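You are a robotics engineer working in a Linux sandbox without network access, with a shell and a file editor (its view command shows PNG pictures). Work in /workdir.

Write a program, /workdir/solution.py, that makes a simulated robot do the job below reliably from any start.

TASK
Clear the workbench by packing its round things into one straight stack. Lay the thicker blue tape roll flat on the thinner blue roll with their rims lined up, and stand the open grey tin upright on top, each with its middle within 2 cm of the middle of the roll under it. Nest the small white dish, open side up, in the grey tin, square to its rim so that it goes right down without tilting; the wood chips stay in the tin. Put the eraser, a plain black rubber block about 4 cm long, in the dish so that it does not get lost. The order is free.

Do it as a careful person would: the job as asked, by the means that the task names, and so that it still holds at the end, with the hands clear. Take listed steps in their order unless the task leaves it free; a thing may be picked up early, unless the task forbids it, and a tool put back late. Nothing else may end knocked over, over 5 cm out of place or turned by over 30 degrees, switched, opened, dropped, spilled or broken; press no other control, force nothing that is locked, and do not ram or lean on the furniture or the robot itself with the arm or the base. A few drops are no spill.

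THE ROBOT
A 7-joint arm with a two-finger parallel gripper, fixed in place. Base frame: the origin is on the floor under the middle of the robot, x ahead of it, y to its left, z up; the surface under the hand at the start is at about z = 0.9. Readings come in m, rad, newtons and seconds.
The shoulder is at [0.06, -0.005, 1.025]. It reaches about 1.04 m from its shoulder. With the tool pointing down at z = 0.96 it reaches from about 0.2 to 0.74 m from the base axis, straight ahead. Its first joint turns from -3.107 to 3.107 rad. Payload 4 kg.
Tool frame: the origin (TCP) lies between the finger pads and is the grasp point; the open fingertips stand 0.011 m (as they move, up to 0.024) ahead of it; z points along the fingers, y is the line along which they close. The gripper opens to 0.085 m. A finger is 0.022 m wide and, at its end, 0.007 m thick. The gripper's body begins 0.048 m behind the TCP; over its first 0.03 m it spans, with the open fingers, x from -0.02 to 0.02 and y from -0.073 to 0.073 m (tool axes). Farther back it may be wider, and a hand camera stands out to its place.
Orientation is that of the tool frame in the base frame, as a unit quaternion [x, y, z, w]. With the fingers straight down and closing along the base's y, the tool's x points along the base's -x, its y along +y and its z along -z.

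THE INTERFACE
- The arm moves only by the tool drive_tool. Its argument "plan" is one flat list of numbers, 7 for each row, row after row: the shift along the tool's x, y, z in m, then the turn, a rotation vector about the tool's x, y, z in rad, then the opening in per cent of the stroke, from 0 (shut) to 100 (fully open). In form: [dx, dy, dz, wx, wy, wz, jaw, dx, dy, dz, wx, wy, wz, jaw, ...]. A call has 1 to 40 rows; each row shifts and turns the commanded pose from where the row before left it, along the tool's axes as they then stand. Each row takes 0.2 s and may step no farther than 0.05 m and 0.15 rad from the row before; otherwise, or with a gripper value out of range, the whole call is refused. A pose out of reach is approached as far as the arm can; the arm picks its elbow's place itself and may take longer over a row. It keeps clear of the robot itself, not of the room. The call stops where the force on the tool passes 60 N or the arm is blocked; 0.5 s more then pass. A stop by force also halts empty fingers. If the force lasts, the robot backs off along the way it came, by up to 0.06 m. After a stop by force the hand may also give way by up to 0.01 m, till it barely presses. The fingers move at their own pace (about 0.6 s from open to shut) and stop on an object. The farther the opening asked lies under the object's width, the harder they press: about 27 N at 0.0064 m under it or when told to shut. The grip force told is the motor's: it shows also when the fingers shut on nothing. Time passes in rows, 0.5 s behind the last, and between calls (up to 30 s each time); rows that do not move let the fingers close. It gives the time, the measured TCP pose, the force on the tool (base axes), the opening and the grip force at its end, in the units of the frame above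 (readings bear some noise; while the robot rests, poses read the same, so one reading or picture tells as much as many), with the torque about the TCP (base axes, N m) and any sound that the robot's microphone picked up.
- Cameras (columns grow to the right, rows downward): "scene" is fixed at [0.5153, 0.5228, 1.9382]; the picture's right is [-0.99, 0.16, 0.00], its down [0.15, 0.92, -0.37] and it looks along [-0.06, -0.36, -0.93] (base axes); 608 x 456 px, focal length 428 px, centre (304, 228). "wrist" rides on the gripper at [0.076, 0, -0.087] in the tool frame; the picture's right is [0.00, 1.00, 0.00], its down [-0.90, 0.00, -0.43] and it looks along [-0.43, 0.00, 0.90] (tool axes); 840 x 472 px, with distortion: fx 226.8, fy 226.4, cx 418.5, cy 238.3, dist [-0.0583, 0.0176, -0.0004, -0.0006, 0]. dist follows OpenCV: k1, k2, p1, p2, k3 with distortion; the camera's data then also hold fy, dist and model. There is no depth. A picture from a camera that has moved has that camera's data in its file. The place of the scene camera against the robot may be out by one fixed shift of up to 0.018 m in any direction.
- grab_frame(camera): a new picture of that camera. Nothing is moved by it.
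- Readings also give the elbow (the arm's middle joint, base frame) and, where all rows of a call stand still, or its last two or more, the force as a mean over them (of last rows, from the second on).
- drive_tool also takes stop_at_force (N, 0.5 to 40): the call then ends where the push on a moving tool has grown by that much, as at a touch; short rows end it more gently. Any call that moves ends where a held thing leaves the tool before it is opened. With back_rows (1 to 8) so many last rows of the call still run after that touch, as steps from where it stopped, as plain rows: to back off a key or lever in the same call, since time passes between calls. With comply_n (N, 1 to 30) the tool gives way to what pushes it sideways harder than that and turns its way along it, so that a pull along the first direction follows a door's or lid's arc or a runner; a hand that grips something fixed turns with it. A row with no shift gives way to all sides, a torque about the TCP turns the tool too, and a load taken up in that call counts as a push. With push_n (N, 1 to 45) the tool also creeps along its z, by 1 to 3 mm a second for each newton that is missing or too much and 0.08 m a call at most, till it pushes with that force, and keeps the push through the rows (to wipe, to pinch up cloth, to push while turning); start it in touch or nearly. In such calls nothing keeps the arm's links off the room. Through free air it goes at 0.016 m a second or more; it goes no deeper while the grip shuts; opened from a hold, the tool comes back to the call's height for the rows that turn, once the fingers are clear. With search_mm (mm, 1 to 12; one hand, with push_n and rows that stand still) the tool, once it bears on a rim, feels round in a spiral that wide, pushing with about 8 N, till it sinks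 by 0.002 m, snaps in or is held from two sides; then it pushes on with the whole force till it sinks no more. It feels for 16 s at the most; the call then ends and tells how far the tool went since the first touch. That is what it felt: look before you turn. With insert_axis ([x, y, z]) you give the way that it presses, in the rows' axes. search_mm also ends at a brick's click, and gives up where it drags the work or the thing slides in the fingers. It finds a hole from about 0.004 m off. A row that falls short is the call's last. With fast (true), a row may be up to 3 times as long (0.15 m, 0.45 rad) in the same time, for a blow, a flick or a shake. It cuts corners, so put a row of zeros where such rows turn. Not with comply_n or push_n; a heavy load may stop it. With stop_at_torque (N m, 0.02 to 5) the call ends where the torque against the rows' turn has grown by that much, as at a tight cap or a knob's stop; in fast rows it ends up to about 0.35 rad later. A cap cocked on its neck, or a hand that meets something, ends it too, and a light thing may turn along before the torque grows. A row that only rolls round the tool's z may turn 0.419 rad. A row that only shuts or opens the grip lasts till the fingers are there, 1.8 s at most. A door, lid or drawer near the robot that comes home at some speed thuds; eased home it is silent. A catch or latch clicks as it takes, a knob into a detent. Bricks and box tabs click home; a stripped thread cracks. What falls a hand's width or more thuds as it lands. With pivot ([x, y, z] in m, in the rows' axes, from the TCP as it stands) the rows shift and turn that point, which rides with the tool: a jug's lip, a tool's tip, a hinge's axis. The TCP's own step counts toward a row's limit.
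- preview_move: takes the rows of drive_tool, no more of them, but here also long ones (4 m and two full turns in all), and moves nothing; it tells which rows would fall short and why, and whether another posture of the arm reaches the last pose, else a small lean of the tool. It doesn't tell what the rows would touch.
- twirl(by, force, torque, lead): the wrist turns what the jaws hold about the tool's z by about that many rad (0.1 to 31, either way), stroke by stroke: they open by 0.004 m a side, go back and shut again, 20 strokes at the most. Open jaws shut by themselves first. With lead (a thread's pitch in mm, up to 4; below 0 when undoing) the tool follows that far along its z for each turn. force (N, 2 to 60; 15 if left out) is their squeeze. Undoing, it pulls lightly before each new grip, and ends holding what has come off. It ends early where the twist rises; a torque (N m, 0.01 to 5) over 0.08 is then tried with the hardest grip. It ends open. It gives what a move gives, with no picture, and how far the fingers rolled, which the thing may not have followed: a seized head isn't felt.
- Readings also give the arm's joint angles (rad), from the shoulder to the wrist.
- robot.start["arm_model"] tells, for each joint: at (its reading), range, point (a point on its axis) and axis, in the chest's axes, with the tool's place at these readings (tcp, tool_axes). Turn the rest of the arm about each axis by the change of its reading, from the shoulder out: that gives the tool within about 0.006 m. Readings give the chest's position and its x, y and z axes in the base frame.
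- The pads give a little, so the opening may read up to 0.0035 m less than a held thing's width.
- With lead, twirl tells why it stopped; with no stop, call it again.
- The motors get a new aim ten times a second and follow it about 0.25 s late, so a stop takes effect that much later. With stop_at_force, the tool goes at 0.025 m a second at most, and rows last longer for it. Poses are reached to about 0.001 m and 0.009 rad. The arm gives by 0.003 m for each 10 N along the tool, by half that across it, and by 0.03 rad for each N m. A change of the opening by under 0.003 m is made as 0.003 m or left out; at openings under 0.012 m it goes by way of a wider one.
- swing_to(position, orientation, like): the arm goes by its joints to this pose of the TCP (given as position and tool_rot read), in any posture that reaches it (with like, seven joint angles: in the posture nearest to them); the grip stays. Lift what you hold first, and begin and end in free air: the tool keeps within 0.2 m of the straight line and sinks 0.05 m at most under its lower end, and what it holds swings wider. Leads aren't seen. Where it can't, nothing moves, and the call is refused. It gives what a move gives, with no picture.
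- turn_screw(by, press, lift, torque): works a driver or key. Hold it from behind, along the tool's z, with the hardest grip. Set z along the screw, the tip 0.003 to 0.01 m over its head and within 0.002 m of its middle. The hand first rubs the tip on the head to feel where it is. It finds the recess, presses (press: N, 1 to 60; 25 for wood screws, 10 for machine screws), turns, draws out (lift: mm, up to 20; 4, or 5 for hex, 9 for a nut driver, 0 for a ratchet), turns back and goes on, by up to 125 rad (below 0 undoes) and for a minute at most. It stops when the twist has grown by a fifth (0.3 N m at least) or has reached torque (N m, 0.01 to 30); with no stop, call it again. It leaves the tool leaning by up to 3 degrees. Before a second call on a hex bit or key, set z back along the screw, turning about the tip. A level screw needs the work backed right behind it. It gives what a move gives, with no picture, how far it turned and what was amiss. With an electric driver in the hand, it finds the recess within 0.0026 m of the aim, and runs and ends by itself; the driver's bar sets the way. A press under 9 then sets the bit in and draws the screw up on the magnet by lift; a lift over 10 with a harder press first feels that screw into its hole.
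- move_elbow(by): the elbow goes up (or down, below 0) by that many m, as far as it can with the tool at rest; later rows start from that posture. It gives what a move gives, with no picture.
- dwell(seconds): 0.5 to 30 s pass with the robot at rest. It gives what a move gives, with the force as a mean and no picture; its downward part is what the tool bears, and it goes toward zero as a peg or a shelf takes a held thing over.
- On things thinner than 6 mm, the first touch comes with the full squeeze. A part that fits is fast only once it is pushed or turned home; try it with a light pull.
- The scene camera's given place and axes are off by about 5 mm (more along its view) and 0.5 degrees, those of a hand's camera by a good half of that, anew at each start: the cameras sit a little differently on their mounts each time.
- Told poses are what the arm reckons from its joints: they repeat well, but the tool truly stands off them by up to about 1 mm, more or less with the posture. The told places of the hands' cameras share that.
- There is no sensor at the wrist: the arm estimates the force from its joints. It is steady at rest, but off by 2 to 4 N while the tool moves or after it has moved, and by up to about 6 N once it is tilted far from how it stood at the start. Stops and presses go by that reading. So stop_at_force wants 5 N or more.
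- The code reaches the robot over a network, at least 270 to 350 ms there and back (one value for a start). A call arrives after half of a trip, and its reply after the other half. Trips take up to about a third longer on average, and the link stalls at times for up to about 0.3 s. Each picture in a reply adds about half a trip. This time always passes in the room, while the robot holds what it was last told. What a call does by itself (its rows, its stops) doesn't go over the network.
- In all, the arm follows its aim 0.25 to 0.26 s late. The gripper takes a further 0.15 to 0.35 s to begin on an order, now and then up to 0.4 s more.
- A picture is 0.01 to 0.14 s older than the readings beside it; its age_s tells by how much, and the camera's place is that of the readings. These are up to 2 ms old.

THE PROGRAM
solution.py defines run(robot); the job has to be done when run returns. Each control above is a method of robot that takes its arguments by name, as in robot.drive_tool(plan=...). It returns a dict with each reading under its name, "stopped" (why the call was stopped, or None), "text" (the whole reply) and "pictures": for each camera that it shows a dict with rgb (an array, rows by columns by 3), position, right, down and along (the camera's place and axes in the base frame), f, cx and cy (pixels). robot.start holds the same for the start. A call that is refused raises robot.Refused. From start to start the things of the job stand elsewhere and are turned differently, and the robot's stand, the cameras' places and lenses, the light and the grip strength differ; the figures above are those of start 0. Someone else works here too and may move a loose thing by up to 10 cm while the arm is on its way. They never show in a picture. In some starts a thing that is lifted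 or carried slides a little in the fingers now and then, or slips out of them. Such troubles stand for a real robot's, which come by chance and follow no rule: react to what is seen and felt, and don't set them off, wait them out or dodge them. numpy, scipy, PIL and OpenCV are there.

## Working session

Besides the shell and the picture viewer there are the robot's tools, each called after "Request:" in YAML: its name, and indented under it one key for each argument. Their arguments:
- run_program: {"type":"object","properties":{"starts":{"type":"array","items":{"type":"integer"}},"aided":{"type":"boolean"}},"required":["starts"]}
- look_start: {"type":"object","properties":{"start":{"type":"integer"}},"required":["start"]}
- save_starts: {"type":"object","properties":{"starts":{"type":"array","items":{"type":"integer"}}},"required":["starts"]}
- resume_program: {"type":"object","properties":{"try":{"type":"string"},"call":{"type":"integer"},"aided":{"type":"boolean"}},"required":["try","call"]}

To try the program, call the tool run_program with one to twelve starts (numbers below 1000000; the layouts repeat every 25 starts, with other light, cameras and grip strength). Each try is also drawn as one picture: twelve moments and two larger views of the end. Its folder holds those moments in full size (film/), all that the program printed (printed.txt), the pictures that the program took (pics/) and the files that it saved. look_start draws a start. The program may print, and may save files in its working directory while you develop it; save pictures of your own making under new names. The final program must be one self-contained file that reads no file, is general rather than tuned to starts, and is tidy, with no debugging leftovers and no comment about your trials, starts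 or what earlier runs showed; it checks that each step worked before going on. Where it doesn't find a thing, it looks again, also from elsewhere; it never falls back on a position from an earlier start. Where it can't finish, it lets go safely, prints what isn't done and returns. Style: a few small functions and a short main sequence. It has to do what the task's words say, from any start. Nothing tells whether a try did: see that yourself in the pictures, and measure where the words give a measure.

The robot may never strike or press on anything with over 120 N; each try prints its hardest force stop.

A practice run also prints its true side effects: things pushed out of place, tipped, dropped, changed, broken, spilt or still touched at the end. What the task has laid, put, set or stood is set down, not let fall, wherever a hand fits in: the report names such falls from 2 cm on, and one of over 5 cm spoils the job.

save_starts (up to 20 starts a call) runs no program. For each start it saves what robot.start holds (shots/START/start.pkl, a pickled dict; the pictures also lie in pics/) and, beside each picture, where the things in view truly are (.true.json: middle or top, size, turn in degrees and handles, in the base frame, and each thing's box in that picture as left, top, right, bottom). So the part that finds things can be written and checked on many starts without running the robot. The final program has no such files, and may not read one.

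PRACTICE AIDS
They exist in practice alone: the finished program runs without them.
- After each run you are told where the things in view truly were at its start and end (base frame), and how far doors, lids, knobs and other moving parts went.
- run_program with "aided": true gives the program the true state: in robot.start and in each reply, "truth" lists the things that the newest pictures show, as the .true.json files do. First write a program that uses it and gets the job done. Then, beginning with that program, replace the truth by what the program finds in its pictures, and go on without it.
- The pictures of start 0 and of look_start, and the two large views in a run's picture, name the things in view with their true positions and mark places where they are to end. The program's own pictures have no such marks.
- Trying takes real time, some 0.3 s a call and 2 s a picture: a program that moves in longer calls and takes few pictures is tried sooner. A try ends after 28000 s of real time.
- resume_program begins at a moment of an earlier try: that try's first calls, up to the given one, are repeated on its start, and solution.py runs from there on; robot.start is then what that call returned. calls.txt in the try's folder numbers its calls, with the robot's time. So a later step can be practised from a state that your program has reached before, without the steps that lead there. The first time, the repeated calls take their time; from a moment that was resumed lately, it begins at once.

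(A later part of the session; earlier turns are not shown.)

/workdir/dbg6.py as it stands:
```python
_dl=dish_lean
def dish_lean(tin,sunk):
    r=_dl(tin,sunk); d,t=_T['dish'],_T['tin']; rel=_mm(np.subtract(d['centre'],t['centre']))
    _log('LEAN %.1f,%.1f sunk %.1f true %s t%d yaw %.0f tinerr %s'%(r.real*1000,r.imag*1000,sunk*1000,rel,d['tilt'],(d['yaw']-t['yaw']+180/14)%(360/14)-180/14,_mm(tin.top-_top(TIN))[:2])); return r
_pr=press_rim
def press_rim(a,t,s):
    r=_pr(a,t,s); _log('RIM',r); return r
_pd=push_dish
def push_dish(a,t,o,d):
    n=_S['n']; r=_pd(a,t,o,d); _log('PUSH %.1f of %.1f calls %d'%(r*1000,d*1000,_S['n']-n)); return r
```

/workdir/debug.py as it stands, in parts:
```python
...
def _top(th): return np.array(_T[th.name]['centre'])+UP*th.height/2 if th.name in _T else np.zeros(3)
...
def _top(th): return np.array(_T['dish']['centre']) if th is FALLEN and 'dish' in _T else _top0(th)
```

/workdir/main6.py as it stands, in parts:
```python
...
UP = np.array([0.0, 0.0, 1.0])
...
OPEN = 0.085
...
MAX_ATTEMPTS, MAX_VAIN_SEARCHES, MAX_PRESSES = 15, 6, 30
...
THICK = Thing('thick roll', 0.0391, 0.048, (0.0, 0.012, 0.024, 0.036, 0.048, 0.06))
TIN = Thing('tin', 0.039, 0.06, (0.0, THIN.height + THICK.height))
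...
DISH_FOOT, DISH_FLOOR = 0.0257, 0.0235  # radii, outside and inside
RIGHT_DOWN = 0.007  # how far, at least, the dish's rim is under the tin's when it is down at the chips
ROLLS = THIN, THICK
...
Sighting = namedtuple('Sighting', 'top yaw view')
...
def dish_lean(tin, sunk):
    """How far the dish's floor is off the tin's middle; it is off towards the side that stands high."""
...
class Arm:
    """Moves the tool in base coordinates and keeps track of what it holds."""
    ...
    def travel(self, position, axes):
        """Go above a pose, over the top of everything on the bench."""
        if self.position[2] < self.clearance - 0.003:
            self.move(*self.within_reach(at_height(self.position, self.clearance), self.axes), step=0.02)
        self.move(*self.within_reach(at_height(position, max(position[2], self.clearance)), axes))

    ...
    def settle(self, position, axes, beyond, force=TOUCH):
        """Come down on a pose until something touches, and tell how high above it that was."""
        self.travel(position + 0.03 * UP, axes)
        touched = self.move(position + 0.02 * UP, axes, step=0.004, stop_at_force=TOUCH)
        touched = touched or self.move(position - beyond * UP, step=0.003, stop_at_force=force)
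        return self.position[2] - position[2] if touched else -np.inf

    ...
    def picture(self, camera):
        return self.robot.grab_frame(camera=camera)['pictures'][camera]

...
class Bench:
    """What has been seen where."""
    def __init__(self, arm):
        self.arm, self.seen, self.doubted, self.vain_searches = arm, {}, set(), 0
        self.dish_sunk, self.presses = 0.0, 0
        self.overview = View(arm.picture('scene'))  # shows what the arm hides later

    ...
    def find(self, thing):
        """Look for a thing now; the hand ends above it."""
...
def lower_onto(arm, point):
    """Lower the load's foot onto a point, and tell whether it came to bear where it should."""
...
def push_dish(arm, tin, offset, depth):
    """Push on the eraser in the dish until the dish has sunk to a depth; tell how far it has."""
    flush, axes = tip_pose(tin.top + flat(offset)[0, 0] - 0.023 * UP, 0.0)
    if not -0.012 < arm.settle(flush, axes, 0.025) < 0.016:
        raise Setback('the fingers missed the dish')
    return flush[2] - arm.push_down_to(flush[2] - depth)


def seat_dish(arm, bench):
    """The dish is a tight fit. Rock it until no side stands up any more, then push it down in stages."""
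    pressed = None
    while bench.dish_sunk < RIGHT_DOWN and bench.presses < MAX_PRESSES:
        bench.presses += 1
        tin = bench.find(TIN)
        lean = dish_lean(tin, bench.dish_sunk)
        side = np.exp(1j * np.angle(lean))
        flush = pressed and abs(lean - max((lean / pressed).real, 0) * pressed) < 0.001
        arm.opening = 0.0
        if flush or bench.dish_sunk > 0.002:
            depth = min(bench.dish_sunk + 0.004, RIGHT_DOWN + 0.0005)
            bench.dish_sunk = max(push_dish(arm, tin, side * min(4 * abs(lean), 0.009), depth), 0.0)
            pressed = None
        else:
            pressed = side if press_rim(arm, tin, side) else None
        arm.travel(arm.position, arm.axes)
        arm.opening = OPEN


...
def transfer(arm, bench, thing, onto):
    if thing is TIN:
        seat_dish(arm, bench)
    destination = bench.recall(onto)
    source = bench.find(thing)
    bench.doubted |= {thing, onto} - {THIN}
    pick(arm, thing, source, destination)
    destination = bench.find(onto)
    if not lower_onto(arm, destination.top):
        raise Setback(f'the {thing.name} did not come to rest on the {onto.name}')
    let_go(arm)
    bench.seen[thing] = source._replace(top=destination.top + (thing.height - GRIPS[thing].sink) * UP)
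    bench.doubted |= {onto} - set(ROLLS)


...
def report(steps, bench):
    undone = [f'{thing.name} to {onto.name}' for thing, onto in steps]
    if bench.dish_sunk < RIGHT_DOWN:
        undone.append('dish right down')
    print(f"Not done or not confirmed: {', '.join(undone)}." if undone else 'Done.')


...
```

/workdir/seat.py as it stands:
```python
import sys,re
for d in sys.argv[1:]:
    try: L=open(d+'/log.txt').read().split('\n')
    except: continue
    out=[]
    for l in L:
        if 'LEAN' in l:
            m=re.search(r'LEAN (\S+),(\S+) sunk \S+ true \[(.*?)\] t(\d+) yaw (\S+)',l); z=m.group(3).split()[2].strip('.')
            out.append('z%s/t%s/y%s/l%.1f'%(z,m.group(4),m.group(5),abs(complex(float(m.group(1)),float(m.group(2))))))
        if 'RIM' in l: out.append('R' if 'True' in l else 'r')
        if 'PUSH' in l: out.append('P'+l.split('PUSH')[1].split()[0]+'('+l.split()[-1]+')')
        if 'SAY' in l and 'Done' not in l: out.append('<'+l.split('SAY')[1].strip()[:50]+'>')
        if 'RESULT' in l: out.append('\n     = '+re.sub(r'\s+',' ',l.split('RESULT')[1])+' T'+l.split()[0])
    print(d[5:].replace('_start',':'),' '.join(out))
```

Request:
run_program:
  starts: [4209,4213,4222,4232,4201,4215]
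  aided: true

```text
start 4209: the program ran to its end; ended at 265 s after 148 calls; force stops 0; side effects: none; picture: runs/083_start4209/film.png
truly, at the start (base frame, m): blue masking tape roll middle [0.48, 0.441, 0.971], turned -45.0 degrees; masking tape middle [0.677, 0.303, 0.912], turned 97.0 degrees; scrap tin middle [0.794, 0.127, 0.93], turned 61.0 degrees; white oil dish middle [0.549, 0.149, 0.918], turned 29.0 degrees; black eraser middle [0.303, 0.663, 0.914], turned -39.0 degrees; mahogany offcut middle [0.228, 0.352, 0.933], turned -90.0 degrees; loose ebony fretboard middle [0.268, 0.554, 0.912], turned -132.0 degrees; inner handscrew handle middle [0.38, 0.461, 0.927], turned to -0.0 degrees (shut 0.0, open 360.0); blue pencil middle [0.381, 0.391, 0.906], turned -117.0 degrees; green bench mat middle [0.247, 0.554, 0.901], turned -45.0 degrees; guitar neck middle [0.04, 0.587, 0.976], turned 63.0 degrees; spiral notepad middle [0.336, 0.499, 0.905], turned -111.0 degrees; small glue bottle middle [0.246, 0.591, 0.911], turned -133.0 degrees; fret spacing card middle [0.425, 0.281, 0.902], turned -107.0 degrees; wooden handscrew clamp middle [0.438, 0.458, 0.925], turned -108.0 degrees; handscrew jaw middle [0.49, 0.456, 0.925], turned to -0.0 degrees (shut -12.0, open 38.0)
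truly, at the end (base frame, m): blue masking tape roll middle [0.678, 0.303, 0.949], turned -61.0 degrees; masking tape middle [0.677, 0.303, 0.912], turned 97.0 degrees; scrap tin middle [0.681, 0.298, 1.003], turned 75.0 degrees; white oil dish middle [0.68, 0.298, 1.007], turned 24.0 degrees; black eraser middle [0.68, 0.297, 0.998], turned -169.0 degrees; fret spacing card middle [0.425, 0.281, 0.902], turned -107.0 degrees; outer handscrew handle middle [0.553, 0.404, 0.926], turned to -0.0 degrees (shut 0.0, open 360.0); blue pencil middle [0.381, 0.391, 0.906], turned -117.0 degrees; wooden handscrew clamp middle [0.438, 0.458, 0.925], turned -108.0 degrees; handscrew jaw middle [0.49, 0.456, 0.925], turned to -0.0 degrees (shut -12.0, open 38.0); mahogany offcut middle [0.228, 0.352, 0.933], turned -90.0 degrees; inner handscrew handle middle [0.38, 0.461, 0.927], turned to 0.0 degrees (shut 0.0, open 360.0); spiral notepad middle [0.336, 0.499, 0.905], turned -111.0 degrees
truly, parts that move: inner handscrew handle turns from 0 (shut) to 360 (open) degrees: -0 at the start, -0 to -0 on the way, 0 at the end; handscrew jaw turns from -12 (shut) to 38 (open) degrees: -0 at the start, -0 to -0 on the way, -0 at the end; outer handscrew handle turns from 0 (shut) to 360 (open) degrees: -0 at the start, -0 to -0 on the way, -0 at the end
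Done.

start 4213: the program ran to its end; ended at 282 s after 145 calls; force stops 0; side effects: none; picture: runs/083_start4213/film.png
truly, at the start (base frame, m): blue masking tape roll middle [0.516, 0.405, 0.971], turned -45.0 degrees; masking tape middle [0.827, 0.179, 0.912], turned 92.0 degrees; scrap tin middle [0.798, 0.014, 0.93], turned -134.0 degrees; white oil dish middle [0.56, 0.064, 0.918], turned -27.0 degrees; black eraser middle [0.338, 0.627, 0.914], turned -39.0 degrees; fret spacing card middle [0.46, 0.246, 0.902], turned -107.0 degrees; mahogany offcut middle [0.263, 0.317, 0.933], turned -90.0 degrees; blue pencil middle [0.416, 0.356, 0.906], turned -117.0 degrees; outer handscrew handle middle [0.588, 0.369, 0.926], turned to -0.0 degrees (shut 0.0, open 360.0); wooden handscrew clamp middle [0.473, 0.422, 0.925], turned -108.0 degrees; inner handscrew handle middle [0.416, 0.425, 0.927], turned to -0.0 degrees (shut 0.0, open 360.0); handscrew jaw middle [0.525, 0.421, 0.925], turned to -0.0 degrees (shut -12.0, open 38.0); spiral notepad middle [0.371, 0.464, 0.905], turned -111.0 degrees
truly, at the end (base frame, m): blue masking tape roll middle [0.83, 0.178, 0.949], turned -68.0 degrees; masking tape middle [0.827, 0.179, 0.912], turned 92.0 degrees; scrap tin middle [0.832, 0.172, 1.003], turned -122.0 degrees; white oil dish middle [0.831, 0.172, 1.007], turned -19.0 degrees; black eraser middle [0.832, 0.173, 0.998], turned -163.0 degrees; fret spacing card middle [0.46, 0.246, 0.902], turned -107.0 degrees; outer handscrew handle middle [0.588, 0.369, 0.926], turned to -0.0 degrees (shut 0.0, open 360.0); blue pencil middle [0.416, 0.356, 0.906], turned -117.0 degrees; mahogany offcut middle [0.263, 0.317, 0.933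], turned -90.0 degrees; wooden handscrew clamp middle [0.473, 0.422, 0.925], turned -108.0 degrees; handscrew jaw middle [0.525, 0.421, 0.925], turned to -0.0 degrees (shut -12.0, open 38.0); inner handscrew handle middle [0.416, 0.425, 0.927], turned to 0.0 degrees (shut 0.0, open 360.0)
truly, parts that move: outer handscrew handle turns from 0 (shut) to 360 (open) degrees: -0 at the start, -0 to -0 on the way, -0 at the end; inner handscrew handle turns from 0 (shut) to 360 (open) degrees: -0 at the start, -0 to -0 on the way, 0 at the end; handscrew jaw turns from -12 (shut) to 38 (open) degrees: -0 at the start, -0 to -0 on the way, -0 at the end
Done.

start 4222: the program ran to its end; ended at 298 s after 157 calls; force stops 0; side effects: none; picture: runs/083_start4222/film.png
truly, at the start (base frame, m): blue masking tape roll middle [0.516, 0.405, 0.971], turned -45.0 degrees; masking tape middle [0.788, 0.274, 0.912], turned -49.0 degrees; scrap tin middle [0.781, 0.0, 0.93], turned 95.0 degrees; white oil dish middle [0.571, 0.096, 0.918], turned 76.0 degrees; black eraser middle [0.338, 0.627, 0.914], turned -39.0 degrees; fret spacing card middle [0.46, 0.246, 0.902], turned -107.0 degrees; mahogany offcut middle [0.263, 0.317, 0.933], turned -90.0 degrees; blue pencil middle [0.416, 0.356, 0.906], turned -117.0 degrees; inner handscrew handle middle [0.416, 0.425, 0.927], turned to -0.0 degrees (shut 0.0, open 360.0); wooden handscrew clamp middle [0.473, 0.422, 0.925], turned -108.0 degrees; outer handscrew handle middle [0.588, 0.369, 0.926], turned to -0.0 degrees (shut 0.0, open 360.0); handscrew jaw middle [0.525, 0.421, 0.925], turned to -0.0 degrees (shut -12.0, open 38.0); spiral notepad middle [0.371, 0.464, 0.905], turned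 -111.0 degrees
truly, at the end (base frame, m): blue masking tape roll middle [0.794, 0.276, 0.949], turned -67.0 degrees; masking tape middle [0.788, 0.274, 0.912], turned -49.0 degrees; scrap tin middle [0.796, 0.27, 1.003], turned 119.0 degrees; white oil dish middle [0.796, 0.27, 1.007], turned 93.0 degrees; black eraser middle [0.797, 0.27, 0.999], turned -152.0 degrees; fret spacing card middle [0.46, 0.246, 0.902], turned -107.0 degrees; outer handscrew handle middle [0.588, 0.369, 0.926], turned to 0.0 degrees (shut 0.0, open 360.0); blue pencil middle [0.416, 0.356, 0.906], turned -117.0 degrees; mahogany offcut middle [0.263, 0.317, 0.933], turned -90.0 degrees; wooden handscrew clamp middle [0.473, 0.422, 0.925], turned -108.0 degrees; handscrew jaw middle [0.525, 0.421, 0.925], turned to -0.0 degrees (shut -12.0, open 38.0); inner handscrew handle middle [0.416, 0.425, 0.927], turned to -0.0 degrees (shut 0.0, open 360.0); spiral notepad middle [0.371, 0.464, 0.905], turned -111.0 degrees
truly, parts that move: inner handscrew handle turns from 0 (shut) to 360 (open) degrees: -0 at the start, -0 to -0 on the way, -0 at the end; outer handscrew handle turns from 0 (shut) to 360 (open) degrees: -0 at the start, -0 to -0 on the way, 0 at the end; handscrew jaw turns from -12 (shut) to 38 (open) degrees: -0 at the start, -0 to -0 on the way, -0 at the end
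Setback: the views of the thick roll do not agree
Done.

start 4232: the program ran to its end; ended at 316 s after 176 calls; force stops 0; side effects: none; picture: runs/083_start4232/film.png
truly, at the start (base frame, m): blue masking tape roll middle [0.48, 0.37, 0.971], turned -45.0 degrees; masking tape middle [0.691, 0.308, 0.912], turned -53.0 degrees; scrap tin middle [0.794, 0.081, 0.93], turned -115.0 degrees; white oil dish middle [0.585, -0.007, 0.918], turned -113.0 degrees; black eraser middle [0.303, 0.592, 0.914], turned -39.0 degrees; inner handscrew handle middle [0.38, 0.39, 0.927], turned to -0.0 degrees (shut 0.0, open 360.0); mahogany offcut middle [0.228, 0.281, 0.933], turned -90.0 degrees; blue pencil middle [0.381, 0.32, 0.906], turned -117.0 degrees; wooden handscrew clamp middle [0.438, 0.387, 0.925], turned -108.0 degrees; spiral notepad middle [0.336, 0.428, 0.905], turned -111.0 degrees; handscrew jaw middle [0.49, 0.386, 0.925], turned to -0.0 degrees (shut -12.0, open 38.0); fret spacing card middle [0.425, 0.21, 0.902], turned -107.0 degrees; loose ebony fretboard middle [0.268, 0.483, 0.912], turned -132.0 degrees; outer handscrew handle middle [0.553, 0.333, 0.926], turned to -0.0 degrees (shut 0.0, open 360.0); green bench mat middle [0.247, 0.483, 0.901], turned -45.0 degrees; small glue bottle middle [0.246, 0.52, 0.911], turned -133.0 degrees
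truly, at the end (base frame, m): blue masking tape roll middle [0.692, 0.308, 0.949], turned -55.0 degrees; masking tape middle [0.691, 0.308, 0.912], turned -52.0 degrees; scrap tin middle [0.695, 0.304, 1.003], turned -94.0 degrees; white oil dish middle [0.695, 0.303, 1.007], turned -94.0 degrees; black eraser middle [0.695, 0.303, 0.998], turned -162.0 degrees; fret spacing card middle [0.425, 0.21, 0.902], turned -107.0 degrees; outer handscrew handle middle [0.553, 0.333, 0.926], turned to 0.0 degrees (shut 0.0, open 360.0); blue pencil middle [0.381, 0.32, 0.906], turned -117.0 degrees; wooden handscrew clamp middle [0.438, 0.387, 0.925], turned -108.0 degrees; handscrew jaw middle [0.49, 0.386, 0.925], turned to -0.0 degrees (shut -12.0, open 38.0); inner handscrew handle middle [0.38, 0.39, 0.927], turned to -0.0 degrees (shut 0.0, open 360.0); mahogany offcut middle [0.228, 0.281, 0.933], turned -90.0 degrees; spiral notepad middle [0.336, 0.428, 0.905], turned -111.0 degrees; loose ebony fretboard middle [0.268, 0.483, 0.912], turned -132.0 degrees
truly, parts that move: inner handscrew handle turns from 0 (shut) to 360 (open) degrees: -0 at the start, -0 to -0 on the way, -0 at the end; handscrew jaw turns from -12 (shut) to 38 (open) degrees: -0 at the start, -0 to -0 on the way, -0 at the end; outer handscrew handle turns from 0 (shut) to 360 (open) degrees: -0 at the start, -0 to -0 on the way, 0 at the end
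Done.

start 4201: the program ran to its end; ended at 259 s after 138 calls; force stops 0; side effects: none; picture: runs/083_start4201/film.png
truly, at the start (base frame, m): blue masking tape roll middle [0.48, 0.37, 0.971], turned -45.0 degrees; masking tape middle [0.76, 0.092, 0.912], turned 121.0 degrees; scrap tin middle [0.574, -0.048, 0.93], turned 3.0 degrees; white oil dish middle [0.605, 0.205, 0.918], turned 21.0 degrees; black eraser middle [0.303, 0.592, 0.914], turned -39.0 degrees; fret spacing card middle [0.425, 0.211, 0.902], turned -107.0 degrees; mahogany offcut middle [0.228, 0.282, 0.933], turned -90.0 degrees; blue pencil middle [0.381, 0.32, 0.906], turned -117.0 degrees; inner handscrew handle middle [0.38, 0.39, 0.927], turned to -0.0 degrees (shut 0.0, open 360.0); wooden handscrew clamp middle [0.438, 0.387, 0.925], turned -108.0 degrees; outer handscrew handle middle [0.553, 0.333, 0.926], turned to -0.0 degrees (shut 0.0, open 360.0); handscrew jaw middle [0.49, 0.386, 0.925], turned to -0.0 degrees (shut -12.0, open 38.0); wood chip middle [0.573, -0.03, 0.908], turned 11.0 degrees; spiral notepad middle [0.336, 0.429, 0.905], turned -111.0 degrees; wood chip middle [0.574, -0.048, 0.908], turned 7.0 degrees; wood chip middle [0.575, -0.066, 0.908], turned 3.0 degrees
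truly, at the end (base frame, m): blue masking tape roll middle [0.762, 0.092, 0.949], turned -75.0 degrees; masking tape middle [0.76, 0.091, 0.912], turned 121.0 degrees; scrap tin middle [0.763, 0.085, 1.003], turned 16.0 degrees; white oil dish middle [0.762, 0.085, 1.007], turned 16.0 degrees; black eraser middle [0.761, 0.084, 0.999], turned -164.0 degrees; fret spacing card middle [0.425, 0.211, 0.902], turned -107.0 degrees; outer handscrew handle middle [0.553, 0.333, 0.926], turned to -0.0 degrees (shut 0.0, open 360.0); blue pencil middle [0.381, 0.32, 0.906], turned -117.0 degrees; handscrew jaw middle [0.49, 0.386, 0.925], turned to -0.0 degrees (shut -12.0, open 38.0); wooden handscrew clamp middle [0.438, 0.387, 0.925], turned -108.0 degrees; mahogany offcut middle [0.228, 0.282, 0.933], turned -90.0 degrees; inner handscrew handle middle [0.38, 0.39, 0.927], turned to 0.0 degrees (shut 0.0, open 360.0)
truly, parts that move: inner handscrew handle turns from 0 (shut) to 360 (open) degrees: -0 at the start, -0 to -0 on the way, 0 at the end; outer handscrew handle turns from 0 (shut) to 360 (open) degrees: -0 at the start, -0 to -0 on the way, -0 at the end; handscrew jaw turns from -12 (shut) to 38 (open) degrees: -0 at the start, -0 to -0 on the way, -0 at the end; blue bar clamp jaw slides from 0 (shut) to 420 (open) mm: 0 at the start, 0 to 0 on the way, 0 at the end; blue bar clamp handle turns from 0 (shut) to 360 (open) degrees: -0 at the start, -0 to -0 on the way, -0 at the end
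Done.

start 4215: the program ran to its end; ended at 247 s after 143 calls; force stops 0; side effects: none; picture: runs/083_start4215/film.png
truly, at the start (base frame, m): blue masking tape roll middle [0.445, 0.405, 0.971], turned -45.0 degrees; masking tape middle [0.682, 0.098, 0.912], turned 50.0 degrees; scrap tin middle [0.517, 0.015, 0.93], turned -174.0 degrees; white oil dish middle [0.458, 0.124, 0.918], turned -143.0 degrees; black eraser middle [0.268, 0.627, 0.914], turned -39.0 degrees; mahogany offcut middle [0.193, 0.317, 0.933], turned -90.0 degrees; blue pencil middle [0.346, 0.356, 0.906], turned -117.0 degrees; inner handscrew handle middle [0.345, 0.425, 0.927], turned to -0.0 degrees (shut 0.0, open 360.0); fret spacing card middle [0.389, 0.246, 0.902], turned -107.0 degrees; wooden handscrew clamp middle [0.402, 0.422, 0.925], turned -108.0 degrees; spiral notepad middle [0.301, 0.464, 0.905], turned -111.0 degrees; handscrew jaw middle [0.455, 0.421, 0.925], turned to -0.0 degrees (shut -12.0, open 38.0); loose ebony fretboard middle [0.233, 0.518, 0.912], turned -132.0 degrees; green bench mat middle [0.212, 0.519, 0.901], turned -45.0 degrees; outer handscrew handle middle [0.518, 0.369, 0.926], turned to -0.0 degrees (shut 0.0, open 360.0); small glue bottle middle [0.211, 0.555, 0.911], turned -133.0 degrees
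truly, at the end (base frame, m): blue masking tape roll middle [0.681, 0.098, 0.949], turned -75.0 degrees; masking tape middle [0.682, 0.098, 0.912], turned 50.0 degrees; scrap tin middle [0.682, 0.091, 1.003], turned -166.0 degrees; white oil dish middle [0.682, 0.091, 1.007], turned -141.0 degrees; black eraser middle [0.684, 0.091, 0.999], turned -159.0 degrees; fret spacing card middle [0.389, 0.246, 0.902], turned -107.0 degrees; outer handscrew handle middle [0.518, 0.369, 0.926], turned to -0.0 degrees (shut 0.0, open 360.0); blue pencil middle [0.346, 0.356, 0.906], turned -117.0 degrees
truly, parts that move: inner handscrew handle turns from 0 (shut) to 360 (open) degrees: -0 at the start, -0 to -0 on the way, -0 at the end; handscrew jaw turns from -12 (shut) to 38 (open) degrees: -0 at the start, -0 to -0 on the way, -0 at the end; outer handscrew handle turns from 0 (shut) to 360 (open) degrees: -0 at the start, -0 to -0 on the way, -0 at the end
Done.
```

```bash
cd /workdir; python3 seat.py runs/083*; grep -c "was blocked" runs/083*/log.txt
```

```text
083:4201 z12/t1/y0/l0.2 R z12/t1/y0/l0.4 P4.4(9) z7/t1/y0/l0.3 P7.8(10) 
     =  thick roll [ 2. 1. 37.] t0 tin [ 1. -7. 54.] t0 dish [-1. 0. 4.] t3 eraser [-1. -1. -8.] t3 T258.9
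083:4209 z11/t2/y-1/l1.2 R z11/t2/y-1/l1.0 P4.1(10) z7/t1/y0/l0.9 P7.9(13) 
     =  thick roll [ 1. 0. 37.] t0 tin [ 3. -5. 54.] t0 dish [-1. 0. 4.] t3 eraser [ 0. -1. -9.] t3 T264.5
083:4213 z11/t4/y0/l2.2 R z11/t3/y0/l1.4 P4.7(10) z6/t1/y-1/l0.5 P8.1(11) 
     =  thick roll [ 3. -1. 37.] t0 tin [ 2. -6. 54.] t0 dish [-1. 0. 4.] t3 eraser [ 1. 1. -9.] t3 T282.2
083:4215 z12/t4/y0/l2.5 R z11/t2/y0/l0.8 P4.2(9) z7/t1/y0/l0.4 P7.5(11) 
     =  thick roll [-1. 0. 37.] t0 tin [ 1. -7. 54.] t0 dish [0. 0. 4.] t2 eraser [ 2. 0. -8.] t2 T246.6
083:4222 <Setback: the views of the thick roll do not agree> z12/t5/y-0/l3.1 R z11/t2/y-0/l1.3 P4.2(10) z7/t1/y-0/l0.7 P7.7(12) 
     =  thick roll [ 6. 2. 37.] t0 tin [ 2. -6. 54.] t0 dish [0. 0. 4.] t1 eraser [ 1. 0. -8.] t1 T298.0
083:4232 z15/t1/y9/l0.3 R z15/t6/y8/l3.1 r z15/t4/y8/l2.0 R z15/t5/y4/l3.4 R z13/t3/y1/l1.7 R z12/t1/y0/l0.8 P4.2(10) z7/t2/y0/l0.7 P7.6(12) 
     =  thick roll [ 1. 0. 37.] t0 tin [ 3. -4. 54.] t0 dish [ 0. -1. 4.] t2 eraser [ 0. 0. -9.] t2 T315.7
runs/083_start4201/log.txt:0
runs/083_start4209/log.txt:0
runs/083_start4213/log.txt:0
runs/083_start4215/log.txt:0
runs/083_start4222/log.txt:0
runs/083_start4232/log.txt:0
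```

```bash
cd /workdir; for s in 4201 4209 4213 4222; do echo == $s; grep CALIB runs/083_start$s/log.txt; awk '/RIM/{buf=""} {buf=buf"\n"$0} /PICK tin/{print buf; exit}' runs/083_start$s/log.txt | grep -v "   fit\|FOUND" | awk '/LEAN|PUSH/{print;next} /mv/{if ($0 ~ /, [23][0-9]\.[0-9]\]/) print substr($0,1,70); last=$0} END{print substr(last,1,20)}' | cut -c1-100; done
```

```text
== 4201
 35.8 CALIB [-2.1  3.   1.9]
179.3 LEAN 0.3,-0.3 sunk 0.0 true [ 0.  0. 12.] t1 yaw 0 tinerr [ 0.4 -0.7]
190.4   mv 98   [ 0.5832 -0.0506  0.9607] F [-1.0, 0.7, 27.6] w 0.0 g 
192.3   mv 99   [ 0.5834 -0.0506  0.96  ] F [-1.6, 0.8, 30.6] w 0.0 g 
194.2   mv 100   [ 0.5832 -0.0507  0.959 ] F [0.7, 0.3, 30.9] w 0.0 g 
196.0   mv 101   [ 0.583  -0.0506  0.9584] F [0.1, 0.2, 29.4] w 0.0 g 
197.9   mv 102   [ 0.5829 -0.0504  0.9579] F [0.7, -0.4, 29.7] w 0.0 g
199.3 PUSH 4.4 of 4.0 calls 9
203.2 LEAN 0.0,0.3 sunk 4.4 true [0. 0. 7.] t1 yaw 0 tinerr [ 0.5 -0.8]
214.1   mv 111   [ 0.5821 -0.0483  0.9577] F [0.2, 1.1, 29.3] w 0.0 g 
215.9   mv 112   [ 0.5822 -0.0479  0.9569] F [-2.1, 1.6, 30.6] w 0.0 g
217.8   mv 113   [ 0.5824 -0.0483  0.9562] F [-0.5, 0.0, 31.0] w 0.0 g
219.7   mv 114   [ 0.582  -0.0482  0.9557] F [0.1, 0.6, 30.0] w 0.0 g 
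221.5   mv 115   [ 0.5817 -0.0482  0.955 ] F [1.1, -0.6, 30.1] w 0.0 g
223.4   mv 116   [ 0.5817 -0.0483  0.9545] F [-0.9, 0.8, 31.2] w 0.0 g
224.8 PUSH 7.8 of 7.5 calls 10
228.8   mv 120   [ 0
== 4209
 36.5 CALIB [ 1.7  0.6 -5. ]
177.3 LEAN -0.4,0.9 sunk 0.0 true [ 0.  1. 11.] t2 yaw -1 tinerr [ 0.4 -0.6]
187.7   mv 103   [0.7951 0.1302 0.9626] F [1.1, -1.3, 24.7] w 0.0 g 25
189.5   mv 104   [0.7955 0.1301 0.9619] F [3.2, -0.5, 29.1] w 0.0 g 25
191.2   mv 105   [0.7956 0.1301 0.9612] F [3.3, -0.7, 29.9] w 0.0 g 26
193.1   mv 106   [0.7957 0.13   0.9606] F [0.2, -0.7, 30.1] w 0.0 g 26
194.9   mv 107   [0.7954 0.1301 0.96  ] F [-0.4, -0.4, 31.1] w 0.0 g 2
196.7   mv 108   [0.7955 0.1302 0.9595] F [0.3, -0.2, 30.4] w 0.0 g 25
198.1 PUSH 4.1 of 4.0 calls 10
202.7 LEAN -0.3,-0.8 sunk 4.1 true [0. 0. 7.] t1 yaw 0 tinerr [ 1.  -0.5]
213.9   mv 117   [0.7962 0.1238 0.9595] F [1.3, -0.9, 24.6] w 0.0 g 26
215.7   mv 118   [0.7963 0.1239 0.9589] F [2.4, 0.7, 29.3] w 0.0 g 26.
217.5   mv 119   [0.7965 0.124  0.9582] F [0.7, 0.2, 30.1] w 0.0 g 26.
219.3   mv 120   [0.7964 0.124  0.9577] F [0.7, 0.3, 30.5] w 0.0 g 26.
221.1   mv 121   [0.796  0.1241 0.9573] F [0.9, 0.7, 30.0] w 0.0 g 25.
223.1   mv 122   [0.7959 0.1239 0.9569] F [0.6, 0.3, 30.3] w 0.0 g 25.
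224.9   mv 123   [0.7963 0.1237 0.9565] F [-1.6, -0.5, 30.6] w 0.0 g 2
226.7   mv 124   [0.796  0.1238 0.9561] F [0.1, 0.2, 30.7] w 0.0 g 26.
228.5   mv 125   [0.7961 0.1242 0.9557] F [0.5, 0.9, 30.6] w 0.0 g 26.
230.1 PUSH 7.9 of 7.5 calls 13
234.2   mv 129   [0.
== 4213
 38.6 CALIB [3.5 0.5 3.6]
190.3 LEAN -0.9,-1.1 sunk 0.0 true [-1. -1. 11.] t3 yaw 0 tinerr [0.5 0.7]
202.1   mv 103   [0.7996 0.011  0.9623] F [2.7, 0.0, 23.8] w 0.0 g 35.
204.0   mv 104   [0.7995 0.0109 0.9615] F [3.5, -1.1, 29.1] w 0.0 g 34
205.9   mv 105   [0.8002 0.0108 0.9604] F [2.4, -0.2, 30.3] w 0.0 g 34
207.9   mv 106   [0.7999 0.0109 0.96  ] F [-1.2, -0.9, 31.6] w 0.0 g 3
209.7   mv 107   [0.7996 0.0109 0.9595] F [0.9, -0.1, 29.4] w 0.0 g 35
211.7   mv 108   [0.7996 0.011  0.9587] F [-0.9, 0.2, 30.8] w 0.0 g 34
213.3 PUSH 4.7 of 4.0 calls 10
217.4 LEAN -0.2,0.5 sunk 4.7 true [-1.  1.  6.] t1 yaw -1 tinerr [0.2 1.5]
229.2   mv 117   [0.8021 0.0165 0.9586] F [2.4, 1.8, 25.1] w 0.0 g 35.
231.1   mv 118   [0.8025 0.0167 0.958 ] F [2.0, -0.4, 29.4] w 0.0 g 35
233.1   mv 119   [0.8024 0.0169 0.9571] F [-0.6, -0.2, 30.5] w 0.0 g 3
235.1   mv 120   [0.8022 0.0167 0.9566] F [2.6, -1.1, 29.5] w 0.0 g 34
237.0   mv 121   [0.8023 0.0162 0.9564] F [0.1, -0.8, 30.7] w 0.0 g 34
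238.9   mv 122   [0.8022 0.0161 0.956 ] F [0.1, -0.8, 30.3] w 0.0 g 34
240.9   mv 123   [0.8024 0.0164 0.9554] F [0.0, -0.2, 30.5] w 0.0 g 35
242.5 PUSH 8.1 of 7.5 calls 11
246.9   mv 127   [0.
== 4222
 59.8 CALIB [ 0.5 -0.2  9.8]
207.4 LEAN -0.6,-1.1 sunk 0.0 true [-1. -1. 11.] t2 yaw -0 tinerr [ 0.1 -1. ]
220.0   mv 114   [ 0.783  -0.0056  0.9622] F [1.1, 0.3, 25.4] w 0.0 g 
221.9   mv 115   [ 0.7833 -0.0053  0.9614] F [3.4, 0.8, 29.3] w 0.0 g 
223.8   mv 116   [ 0.7834 -0.0053  0.9609] F [1.9, 1.0, 30.1] w 0.0 g 
225.8   mv 117   [ 0.7834 -0.0053  0.9602] F [2.0, 0.7, 30.7] w 0.0 g 
227.7   mv 118   [ 0.7832 -0.0052  0.9597] F [-1.0, 0.3, 30.7] w 0.0 g
229.5   mv 119   [ 0.7836 -0.0051  0.9591] F [-0.6, 0.3, 30.2] w 0.0 g
231.0 PUSH 4.2 of 4.0 calls 10
235.4 LEAN -0.2,0.7 sunk 4.2 true [0. 0. 7.] t1 yaw -0 tinerr [ 0.5 -1.2]
246.6   mv 128   [0.7834 0.0019 0.959 ] F [0.2, 0.0, 26.9] w 0.0 g 19.
248.4   mv 129   [0.7839 0.0021 0.9584] F [2.7, -1.5, 29.9] w 0.0 g 20
250.3   mv 130   [0.7838 0.002  0.9579] F [2.1, -0.6, 29.9] w 0.0 g 20
252.2   mv 131   [0.7839 0.0019 0.9575] F [0.4, -0.2, 30.3] w 0.0 g 20
254.1   mv 132   [0.7836 0.0017 0.9571] F [0.0, 0.0, 30.3] w 0.0 g 20.
256.0   mv 133   [0.7839 0.0019 0.9566] F [0.4, 0.5, 30.1] w 0.0 g 20.
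257.8   mv 134   [0.7838 0.0019 0.9562] F [1.1, -0.4, 30.2] w 0.0 g 19
259.7   mv 135   [0.7836 0.0014 0.9556] F [-0.4, -0.3, 30.4] w 0.0 g 2
261.3 PUSH 7.7 of 7.5 calls 12
265.6   mv 139   [ 0
```

```bash
cd /workdir; cat > exp16.py <<'E'

def _run(robot):
    arm=Arm(robot); bench=Bench(arm); arm.camera_shift=np.array(SHIFT)/1000
    bench.seen[THICK]=Sighting(np.array([0.,0.,0.973]),0,None)
    arm.picture('wrist')
    bench.seen[TIN]=Sighting(_top(TIN),0,None)
    sunk=SUNK
    for i in range(3):
        tin=bench.find(TIN); lean=dish_lean(tin,sunk); side=np.exp(1j*np.angle(lean))
        arm.opening=0.0
        sunk=push_dish(arm,tin,side*min(4*abs(lean),0.009),sunk+0.001)
        arm.travel(arm.position,arm.axes); arm.opening=OPEN
    dish_lean(bench.find(TIN),sunk)
E
(cat main6.py debug.py dbg6.py exp16.py; echo "SHIFT=[-2.1,3,1.9]; SUNK=0.0078") > solution.py
```

```text
(no output)
```

Request:
resume_program:
  try: "083_start4201"
  call: 120
  aided: true

```text
start 4201: the program ran to its end; ended at 317 s after 50 calls; force stops 0; side effects: none; picture: runs/084_start4201/film.png
truly, at the start (base frame, m): blue masking tape roll middle [0.48, 0.37, 0.971], turned -45.0 degrees; masking tape middle [0.76, 0.092, 0.912], turned 121.0 degrees; scrap tin middle [0.574, -0.048, 0.93], turned 3.0 degrees; white oil dish middle [0.605, 0.205, 0.918], turned 21.0 degrees; black eraser middle [0.303, 0.592, 0.914], turned -39.0 degrees; fret spacing card middle [0.425, 0.211, 0.902], turned -107.0 degrees; mahogany offcut middle [0.228, 0.282, 0.933], turned -90.0 degrees; blue pencil middle [0.381, 0.32, 0.906], turned -117.0 degrees; inner handscrew handle middle [0.38, 0.39, 0.927], turned to -0.0 degrees (shut 0.0, open 360.0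); wooden handscrew clamp middle [0.438, 0.387, 0.925], turned -108.0 degrees; outer handscrew handle middle [0.553, 0.333, 0.926], turned to -0.0 degrees (shut 0.0, open 360.0); handscrew jaw middle [0.49, 0.386, 0.925], turned to -0.0 degrees (shut -12.0, open 38.0); wood chip middle [0.573, -0.03, 0.908], turned 11.0 degrees; spiral notepad middle [0.336, 0.429, 0.905], turned -111.0 degrees; wood chip middle [0.574, -0.048, 0.908], turned 7.0 degrees; wood chip middle [0.575, -0.066, 0.908], turned 3.0 degrees
truly, at the end (base frame, m): blue masking tape roll middle [0.762, 0.092, 0.949], turned -75.0 degrees; masking tape middle [0.76, 0.091, 0.912], turned 121.0 degrees; scrap tin middle [0.569, -0.047, 0.93], turned 3.0 degrees; white oil dish middle [0.569, -0.047, 0.931], turned 3.0 degrees; black eraser middle [0.568, -0.047, 0.923], turned -176.0 degrees; fret spacing card middle [0.425, 0.211, 0.902], turned -107.0 degrees; outer handscrew handle middle [0.553, 0.333, 0.926], turned to -0.0 degrees (shut 0.0, open 360.0); blue pencil middle [0.381, 0.32, 0.906], turned -117.0 degrees; mahogany offcut middle [0.228, 0.282, 0.933], turned -90.0 degrees; wooden handscrew clamp middle [0.438, 0.387, 0.925], turned -108.0 degrees; handscrew jaw middle [0.49, 0.386, 0.925], turned to -0.0 degrees (shut -12.0, open 38.0)
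truly, parts that move: inner handscrew handle turns from 0 (shut) to 360 (open) degrees: -0 at the start, -0 to -0 on the way, 0 at the end; outer handscrew handle turns from 0 (shut) to 360 (open) degrees: -0 at the start, -0 to -0 on the way, -0 at the end; handscrew jaw turns from -12 (shut) to 38 (open) degrees: -0 at the start, -0 to -0 on the way, -0 at the end; blue bar clamp jaw slides from 0 (shut) to 420 (open) mm: 0 at the start, 0 to 0 on the way, 0 at the end; blue bar clamp handle turns from 0 (shut) to 360 (open) degrees: -0 at the start, -0 to -0 on the way, -0 at the end; grey bar clamp jaw slides from 0 (shut) to 420 (open) mm: 0 at the start, 0 to 0 on the way, 0 at the end
```

```bash
cd /workdir; (cat main6.py debug.py dbg6.py exp16.py; echo "SHIFT=[1.7,0.6,-5]; SUNK=0.0079") > solution.py
```

```text
(no output)
```

Request:
resume_program:
  try: "083_start4209"
  call: 129
  aided: true

```text
start 4209: the program ran to its end; ended at 321 s after 52 calls; force stops 0; side effects: none; picture: runs/085_start4209/film.png
truly, at the start (base frame, m): blue masking tape roll middle [0.48, 0.441, 0.971], turned -45.0 degrees; masking tape middle [0.677, 0.303, 0.912], turned 97.0 degrees; scrap tin middle [0.794, 0.127, 0.93], turned 61.0 degrees; white oil dish middle [0.549, 0.149, 0.918], turned 29.0 degrees; black eraser middle [0.303, 0.663, 0.914], turned -39.0 degrees; mahogany offcut middle [0.228, 0.352, 0.933], turned -90.0 degrees; loose ebony fretboard middle [0.268, 0.554, 0.912], turned -132.0 degrees; inner handscrew handle middle [0.38, 0.461, 0.927], turned to -0.0 degrees (shut 0.0, open 360.0); blue pencil middle [0.381, 0.391, 0.906], turned -117.0 degrees; green bench mat middle [0.247, 0.554, 0.901], turned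 -45.0 degrees; guitar neck middle [0.04, 0.587, 0.976], turned 63.0 degrees; spiral notepad middle [0.336, 0.499, 0.905], turned -111.0 degrees; small glue bottle middle [0.246, 0.591, 0.911], turned -133.0 degrees; fret spacing card middle [0.425, 0.281, 0.902], turned -107.0 degrees; wooden handscrew clamp middle [0.438, 0.458, 0.925], turned -108.0 degrees; handscrew jaw middle [0.49, 0.456, 0.925], turned to -0.0 degrees (shut -12.0, open 38.0)
truly, at the end (base frame, m): blue masking tape roll middle [0.678, 0.304, 0.949], turned -61.0 degrees; masking tape middle [0.677, 0.303, 0.912], turned 97.0 degrees; scrap tin middle [0.793, 0.126, 0.93], turned 61.0 degrees; white oil dish middle [0.793, 0.126, 0.931], turned 9.0 degrees; black eraser middle [0.794, 0.125, 0.923], turned 177.0 degrees; outer handscrew handle middle [0.553, 0.404, 0.926], turned to -0.0 degrees (shut 0.0, open 360.0); fret spacing card middle [0.425, 0.281, 0.902], turned -107.0 degrees; handscrew jaw middle [0.49, 0.456, 0.925], turned to -0.0 degrees (shut -12.0, open 38.0)
truly, parts that move: inner handscrew handle turns from 0 (shut) to 360 (open) degrees: -0 at the start, -0 to -0 on the way, 0 at the end; handscrew jaw turns from -12 (shut) to 38 (open) degrees: -0 at the start, -0 to -0 on the way, -0 at the end; outer handscrew handle turns from 0 (shut) to 360 (open) degrees: -0 at the start, -0 to -0 on the way, -0 at the end; blue bar clamp pad slides from 0 (shut) to 25 (open) mm: -0 at the start, -0 to -0 on the way, -0 at the end; blue bar clamp handle turns from 0 (shut) to 360 (open) degrees: -0 at the start, -0 to -0 on the way, -0 at the end; blue bar clamp jaw slides from 0 (shut) to 420 (open) mm: 0 at the start, 0 to 0 on the way, 0 at the end
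```

```bash
cd /workdir; grep -h "LEAN\|PUSH\|RESULT\|blocked" runs/08[45]*/log.txt | cut -c1-140
```

```text
230.9 LEAN -0.3,-0.0 sunk 7.8 true [0. 0. 4.] t1 yaw 0 tinerr [ 0.7 -0.8]
249.1 PUSH 9.1 of 8.8 calls 8
253.0 LEAN -1.3,-0.1 sunk 9.1 true [-1.  0.  2.] t2 yaw 0 tinerr [ 1.1 -0.9]
275.5 PUSH 10.3 of 10.1 calls 10
279.5 LEAN -0.4,-0.4 sunk 10.3 true [0. 0. 1.] t0 yaw 0 tinerr [ 0.9 -0.3]
312.8 PUSH 10.5 of 11.3 calls 16
316.7 LEAN -0.3,-0.3 sunk 10.5 true [0. 0. 1.] t0 yaw 0 tinerr [1.1 0.4]
316.7 RESULT thick roll [ 2.  1. 37.] t0 tin [-193. -139.  -19.] t0 dish [0. 0. 1.] t0 eraser [-1.  0. -8.] t0
231.0 LEAN -0.6,-1.1 sunk 7.9 true [-1.  0.  3.] t1 yaw -1 tinerr [ 0.5 -0.4]
249.1 PUSH 9.1 of 8.9 calls 8
253.4 LEAN -0.2,-0.2 sunk 9.1 true [-1.  0.  2.] t1 yaw -1 tinerr [ 0.1 -0.8]
279.0 PUSH 10.2 of 10.1 calls 12
283.9 LEAN 0.3,-0.3 sunk 10.2 true [0. 0. 1.] t0 yaw -1 tinerr [ 0.6 -1. ]
316.5 PUSH 10.2 of 11.2 calls 16
320.7 LEAN -0.4,-0.8 sunk 10.2 true [0. 0. 1.] t0 yaw -1 tinerr [ 1.1 -1. ]
320.7 RESULT thick roll [ 1.  1. 37.] t0 tin [ 115. -178.  -19.] t0 dish [0. 0. 1.] t0 eraser [ 1. -1. -8.] t0
```

```bash
cd /workdir; python3 - <<'E'
s=open('main6.py').read()
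def rep(a,b):
    global s
    assert s.count(a)==1,(s.count(a),a)
    s=s.replace(a,b)
rep("RIGHT_DOWN = 0.007  # how far, at least, the dish's rim is under the tin's when it is down at the chips",
    "RIGHT_DOWN = 0.007  # how far, at least, the dish's rim is under the tin's when it rests on the chips")
rep("self.dish_sunk, self.presses = 0.0, 0","self.dish_sunk, self.dish_down, self.presses = 0.0, False, 0")
rep("if not -0.012 < arm.settle(flush, axes, 0.025) < 0.016:","if not -np.inf < arm.settle(flush, axes, 0.025) < 0.016:")
rep('''    """The dish is a tight fit. Rock it until no side stands up any more, then push it down in stages."""
    pressed = None
    while bench.dish_sunk < RIGHT_DOWN and bench.presses < MAX_PRESSES:
''','''    """The dish is a tight fit. Rock it until no side stands up, then push it in stages until it stops."""
    pressed = None
    while not bench.dish_down and bench.presses < MAX_PRESSES:
''')
rep('''            depth = min(bench.dish_sunk + 0.004, RIGHT_DOWN + 0.0005)
            bench.dish_sunk = max(push_dish(arm, tin, side * min(4 * abs(lean), 0.009), depth), 0.0)
            pressed = None
''','''            aim, pressed = bench.dish_sunk + 0.004, None
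            bench.dish_sunk = max(push_dish(arm, tin, side * min(4 * abs(lean), 0.009), aim), 0.0)
            bench.dish_down = RIGHT_DOWN < bench.dish_sunk < aim
''')
rep('''    if bench.dish_sunk < RIGHT_DOWN:
        undone''','''    if not bench.dish_down:
        undone''')
rep('''    if not lower_onto(arm, destination.top):''','''    if not lower_onto(arm, destination.top - (bench.dish_sunk if onto is TIN else 0.0) * UP):''')
open('main6.py','w').write(s)
E
awk 'length>110{print FILENAME": "FNR": "length}' main6.py; cat main6.py debug.py dbg6.py > solution.py; sed -n '/^def press_rim/,/^def upright/p' main6.py
```

```text
def press_rim(arm, tin, side):
    """Press one side of the dish's rim, and tell whether it went down flush with the tin's."""
    height = arm.settle(*tip_pose(tin.top + flat(0.036 * side)[0, 0], 0.006), 0.012, PRESS)
    return -0.002 < height < 0.003


def push_dish(arm, tin, offset, depth):
    """Push on the eraser in the dish until the dish has sunk to a depth; tell how far it has."""
    flush, axes = tip_pose(tin.top + flat(offset)[0, 0] - 0.023 * UP, 0.0)
    if not -np.inf < arm.settle(flush, axes, 0.025) < 0.016:
        raise Setback('the fingers missed the dish')
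    return flush[2] - arm.push_down_to(flush[2] - depth)


def seat_dish(arm, bench):
    """The dish is a tight fit. Rock it until no side stands up, then push it in stages until it stops."""
    pressed = None
    while not bench.dish_down and bench.presses < MAX_PRESSES:
        bench.presses += 1
        tin = bench.find(TIN)
        lean = dish_lean(tin, bench.dish_sunk)
        side = np.exp(1j * np.angle(lean))
        flush = pressed and abs(lean - max((lean / pressed).real, 0) * pressed) < 0.001
        arm.opening = 0.0
        if flush or bench.dish_sunk > 0.002:
            aim, pressed = bench.dish_sunk + 0.004, None
            bench.dish_sunk = max(push_dish(arm, tin, side * min(4 * abs(lean), 0.009), aim), 0.0)
            bench.dish_down = RIGHT_DOWN < bench.dish_sunk < aim
        else:
            pressed = side if press_rim(arm, tin, side) else None
        arm.travel(arm.position, arm.axes)
        arm.opening = OPEN


def upright_dish(arm, bench):
```

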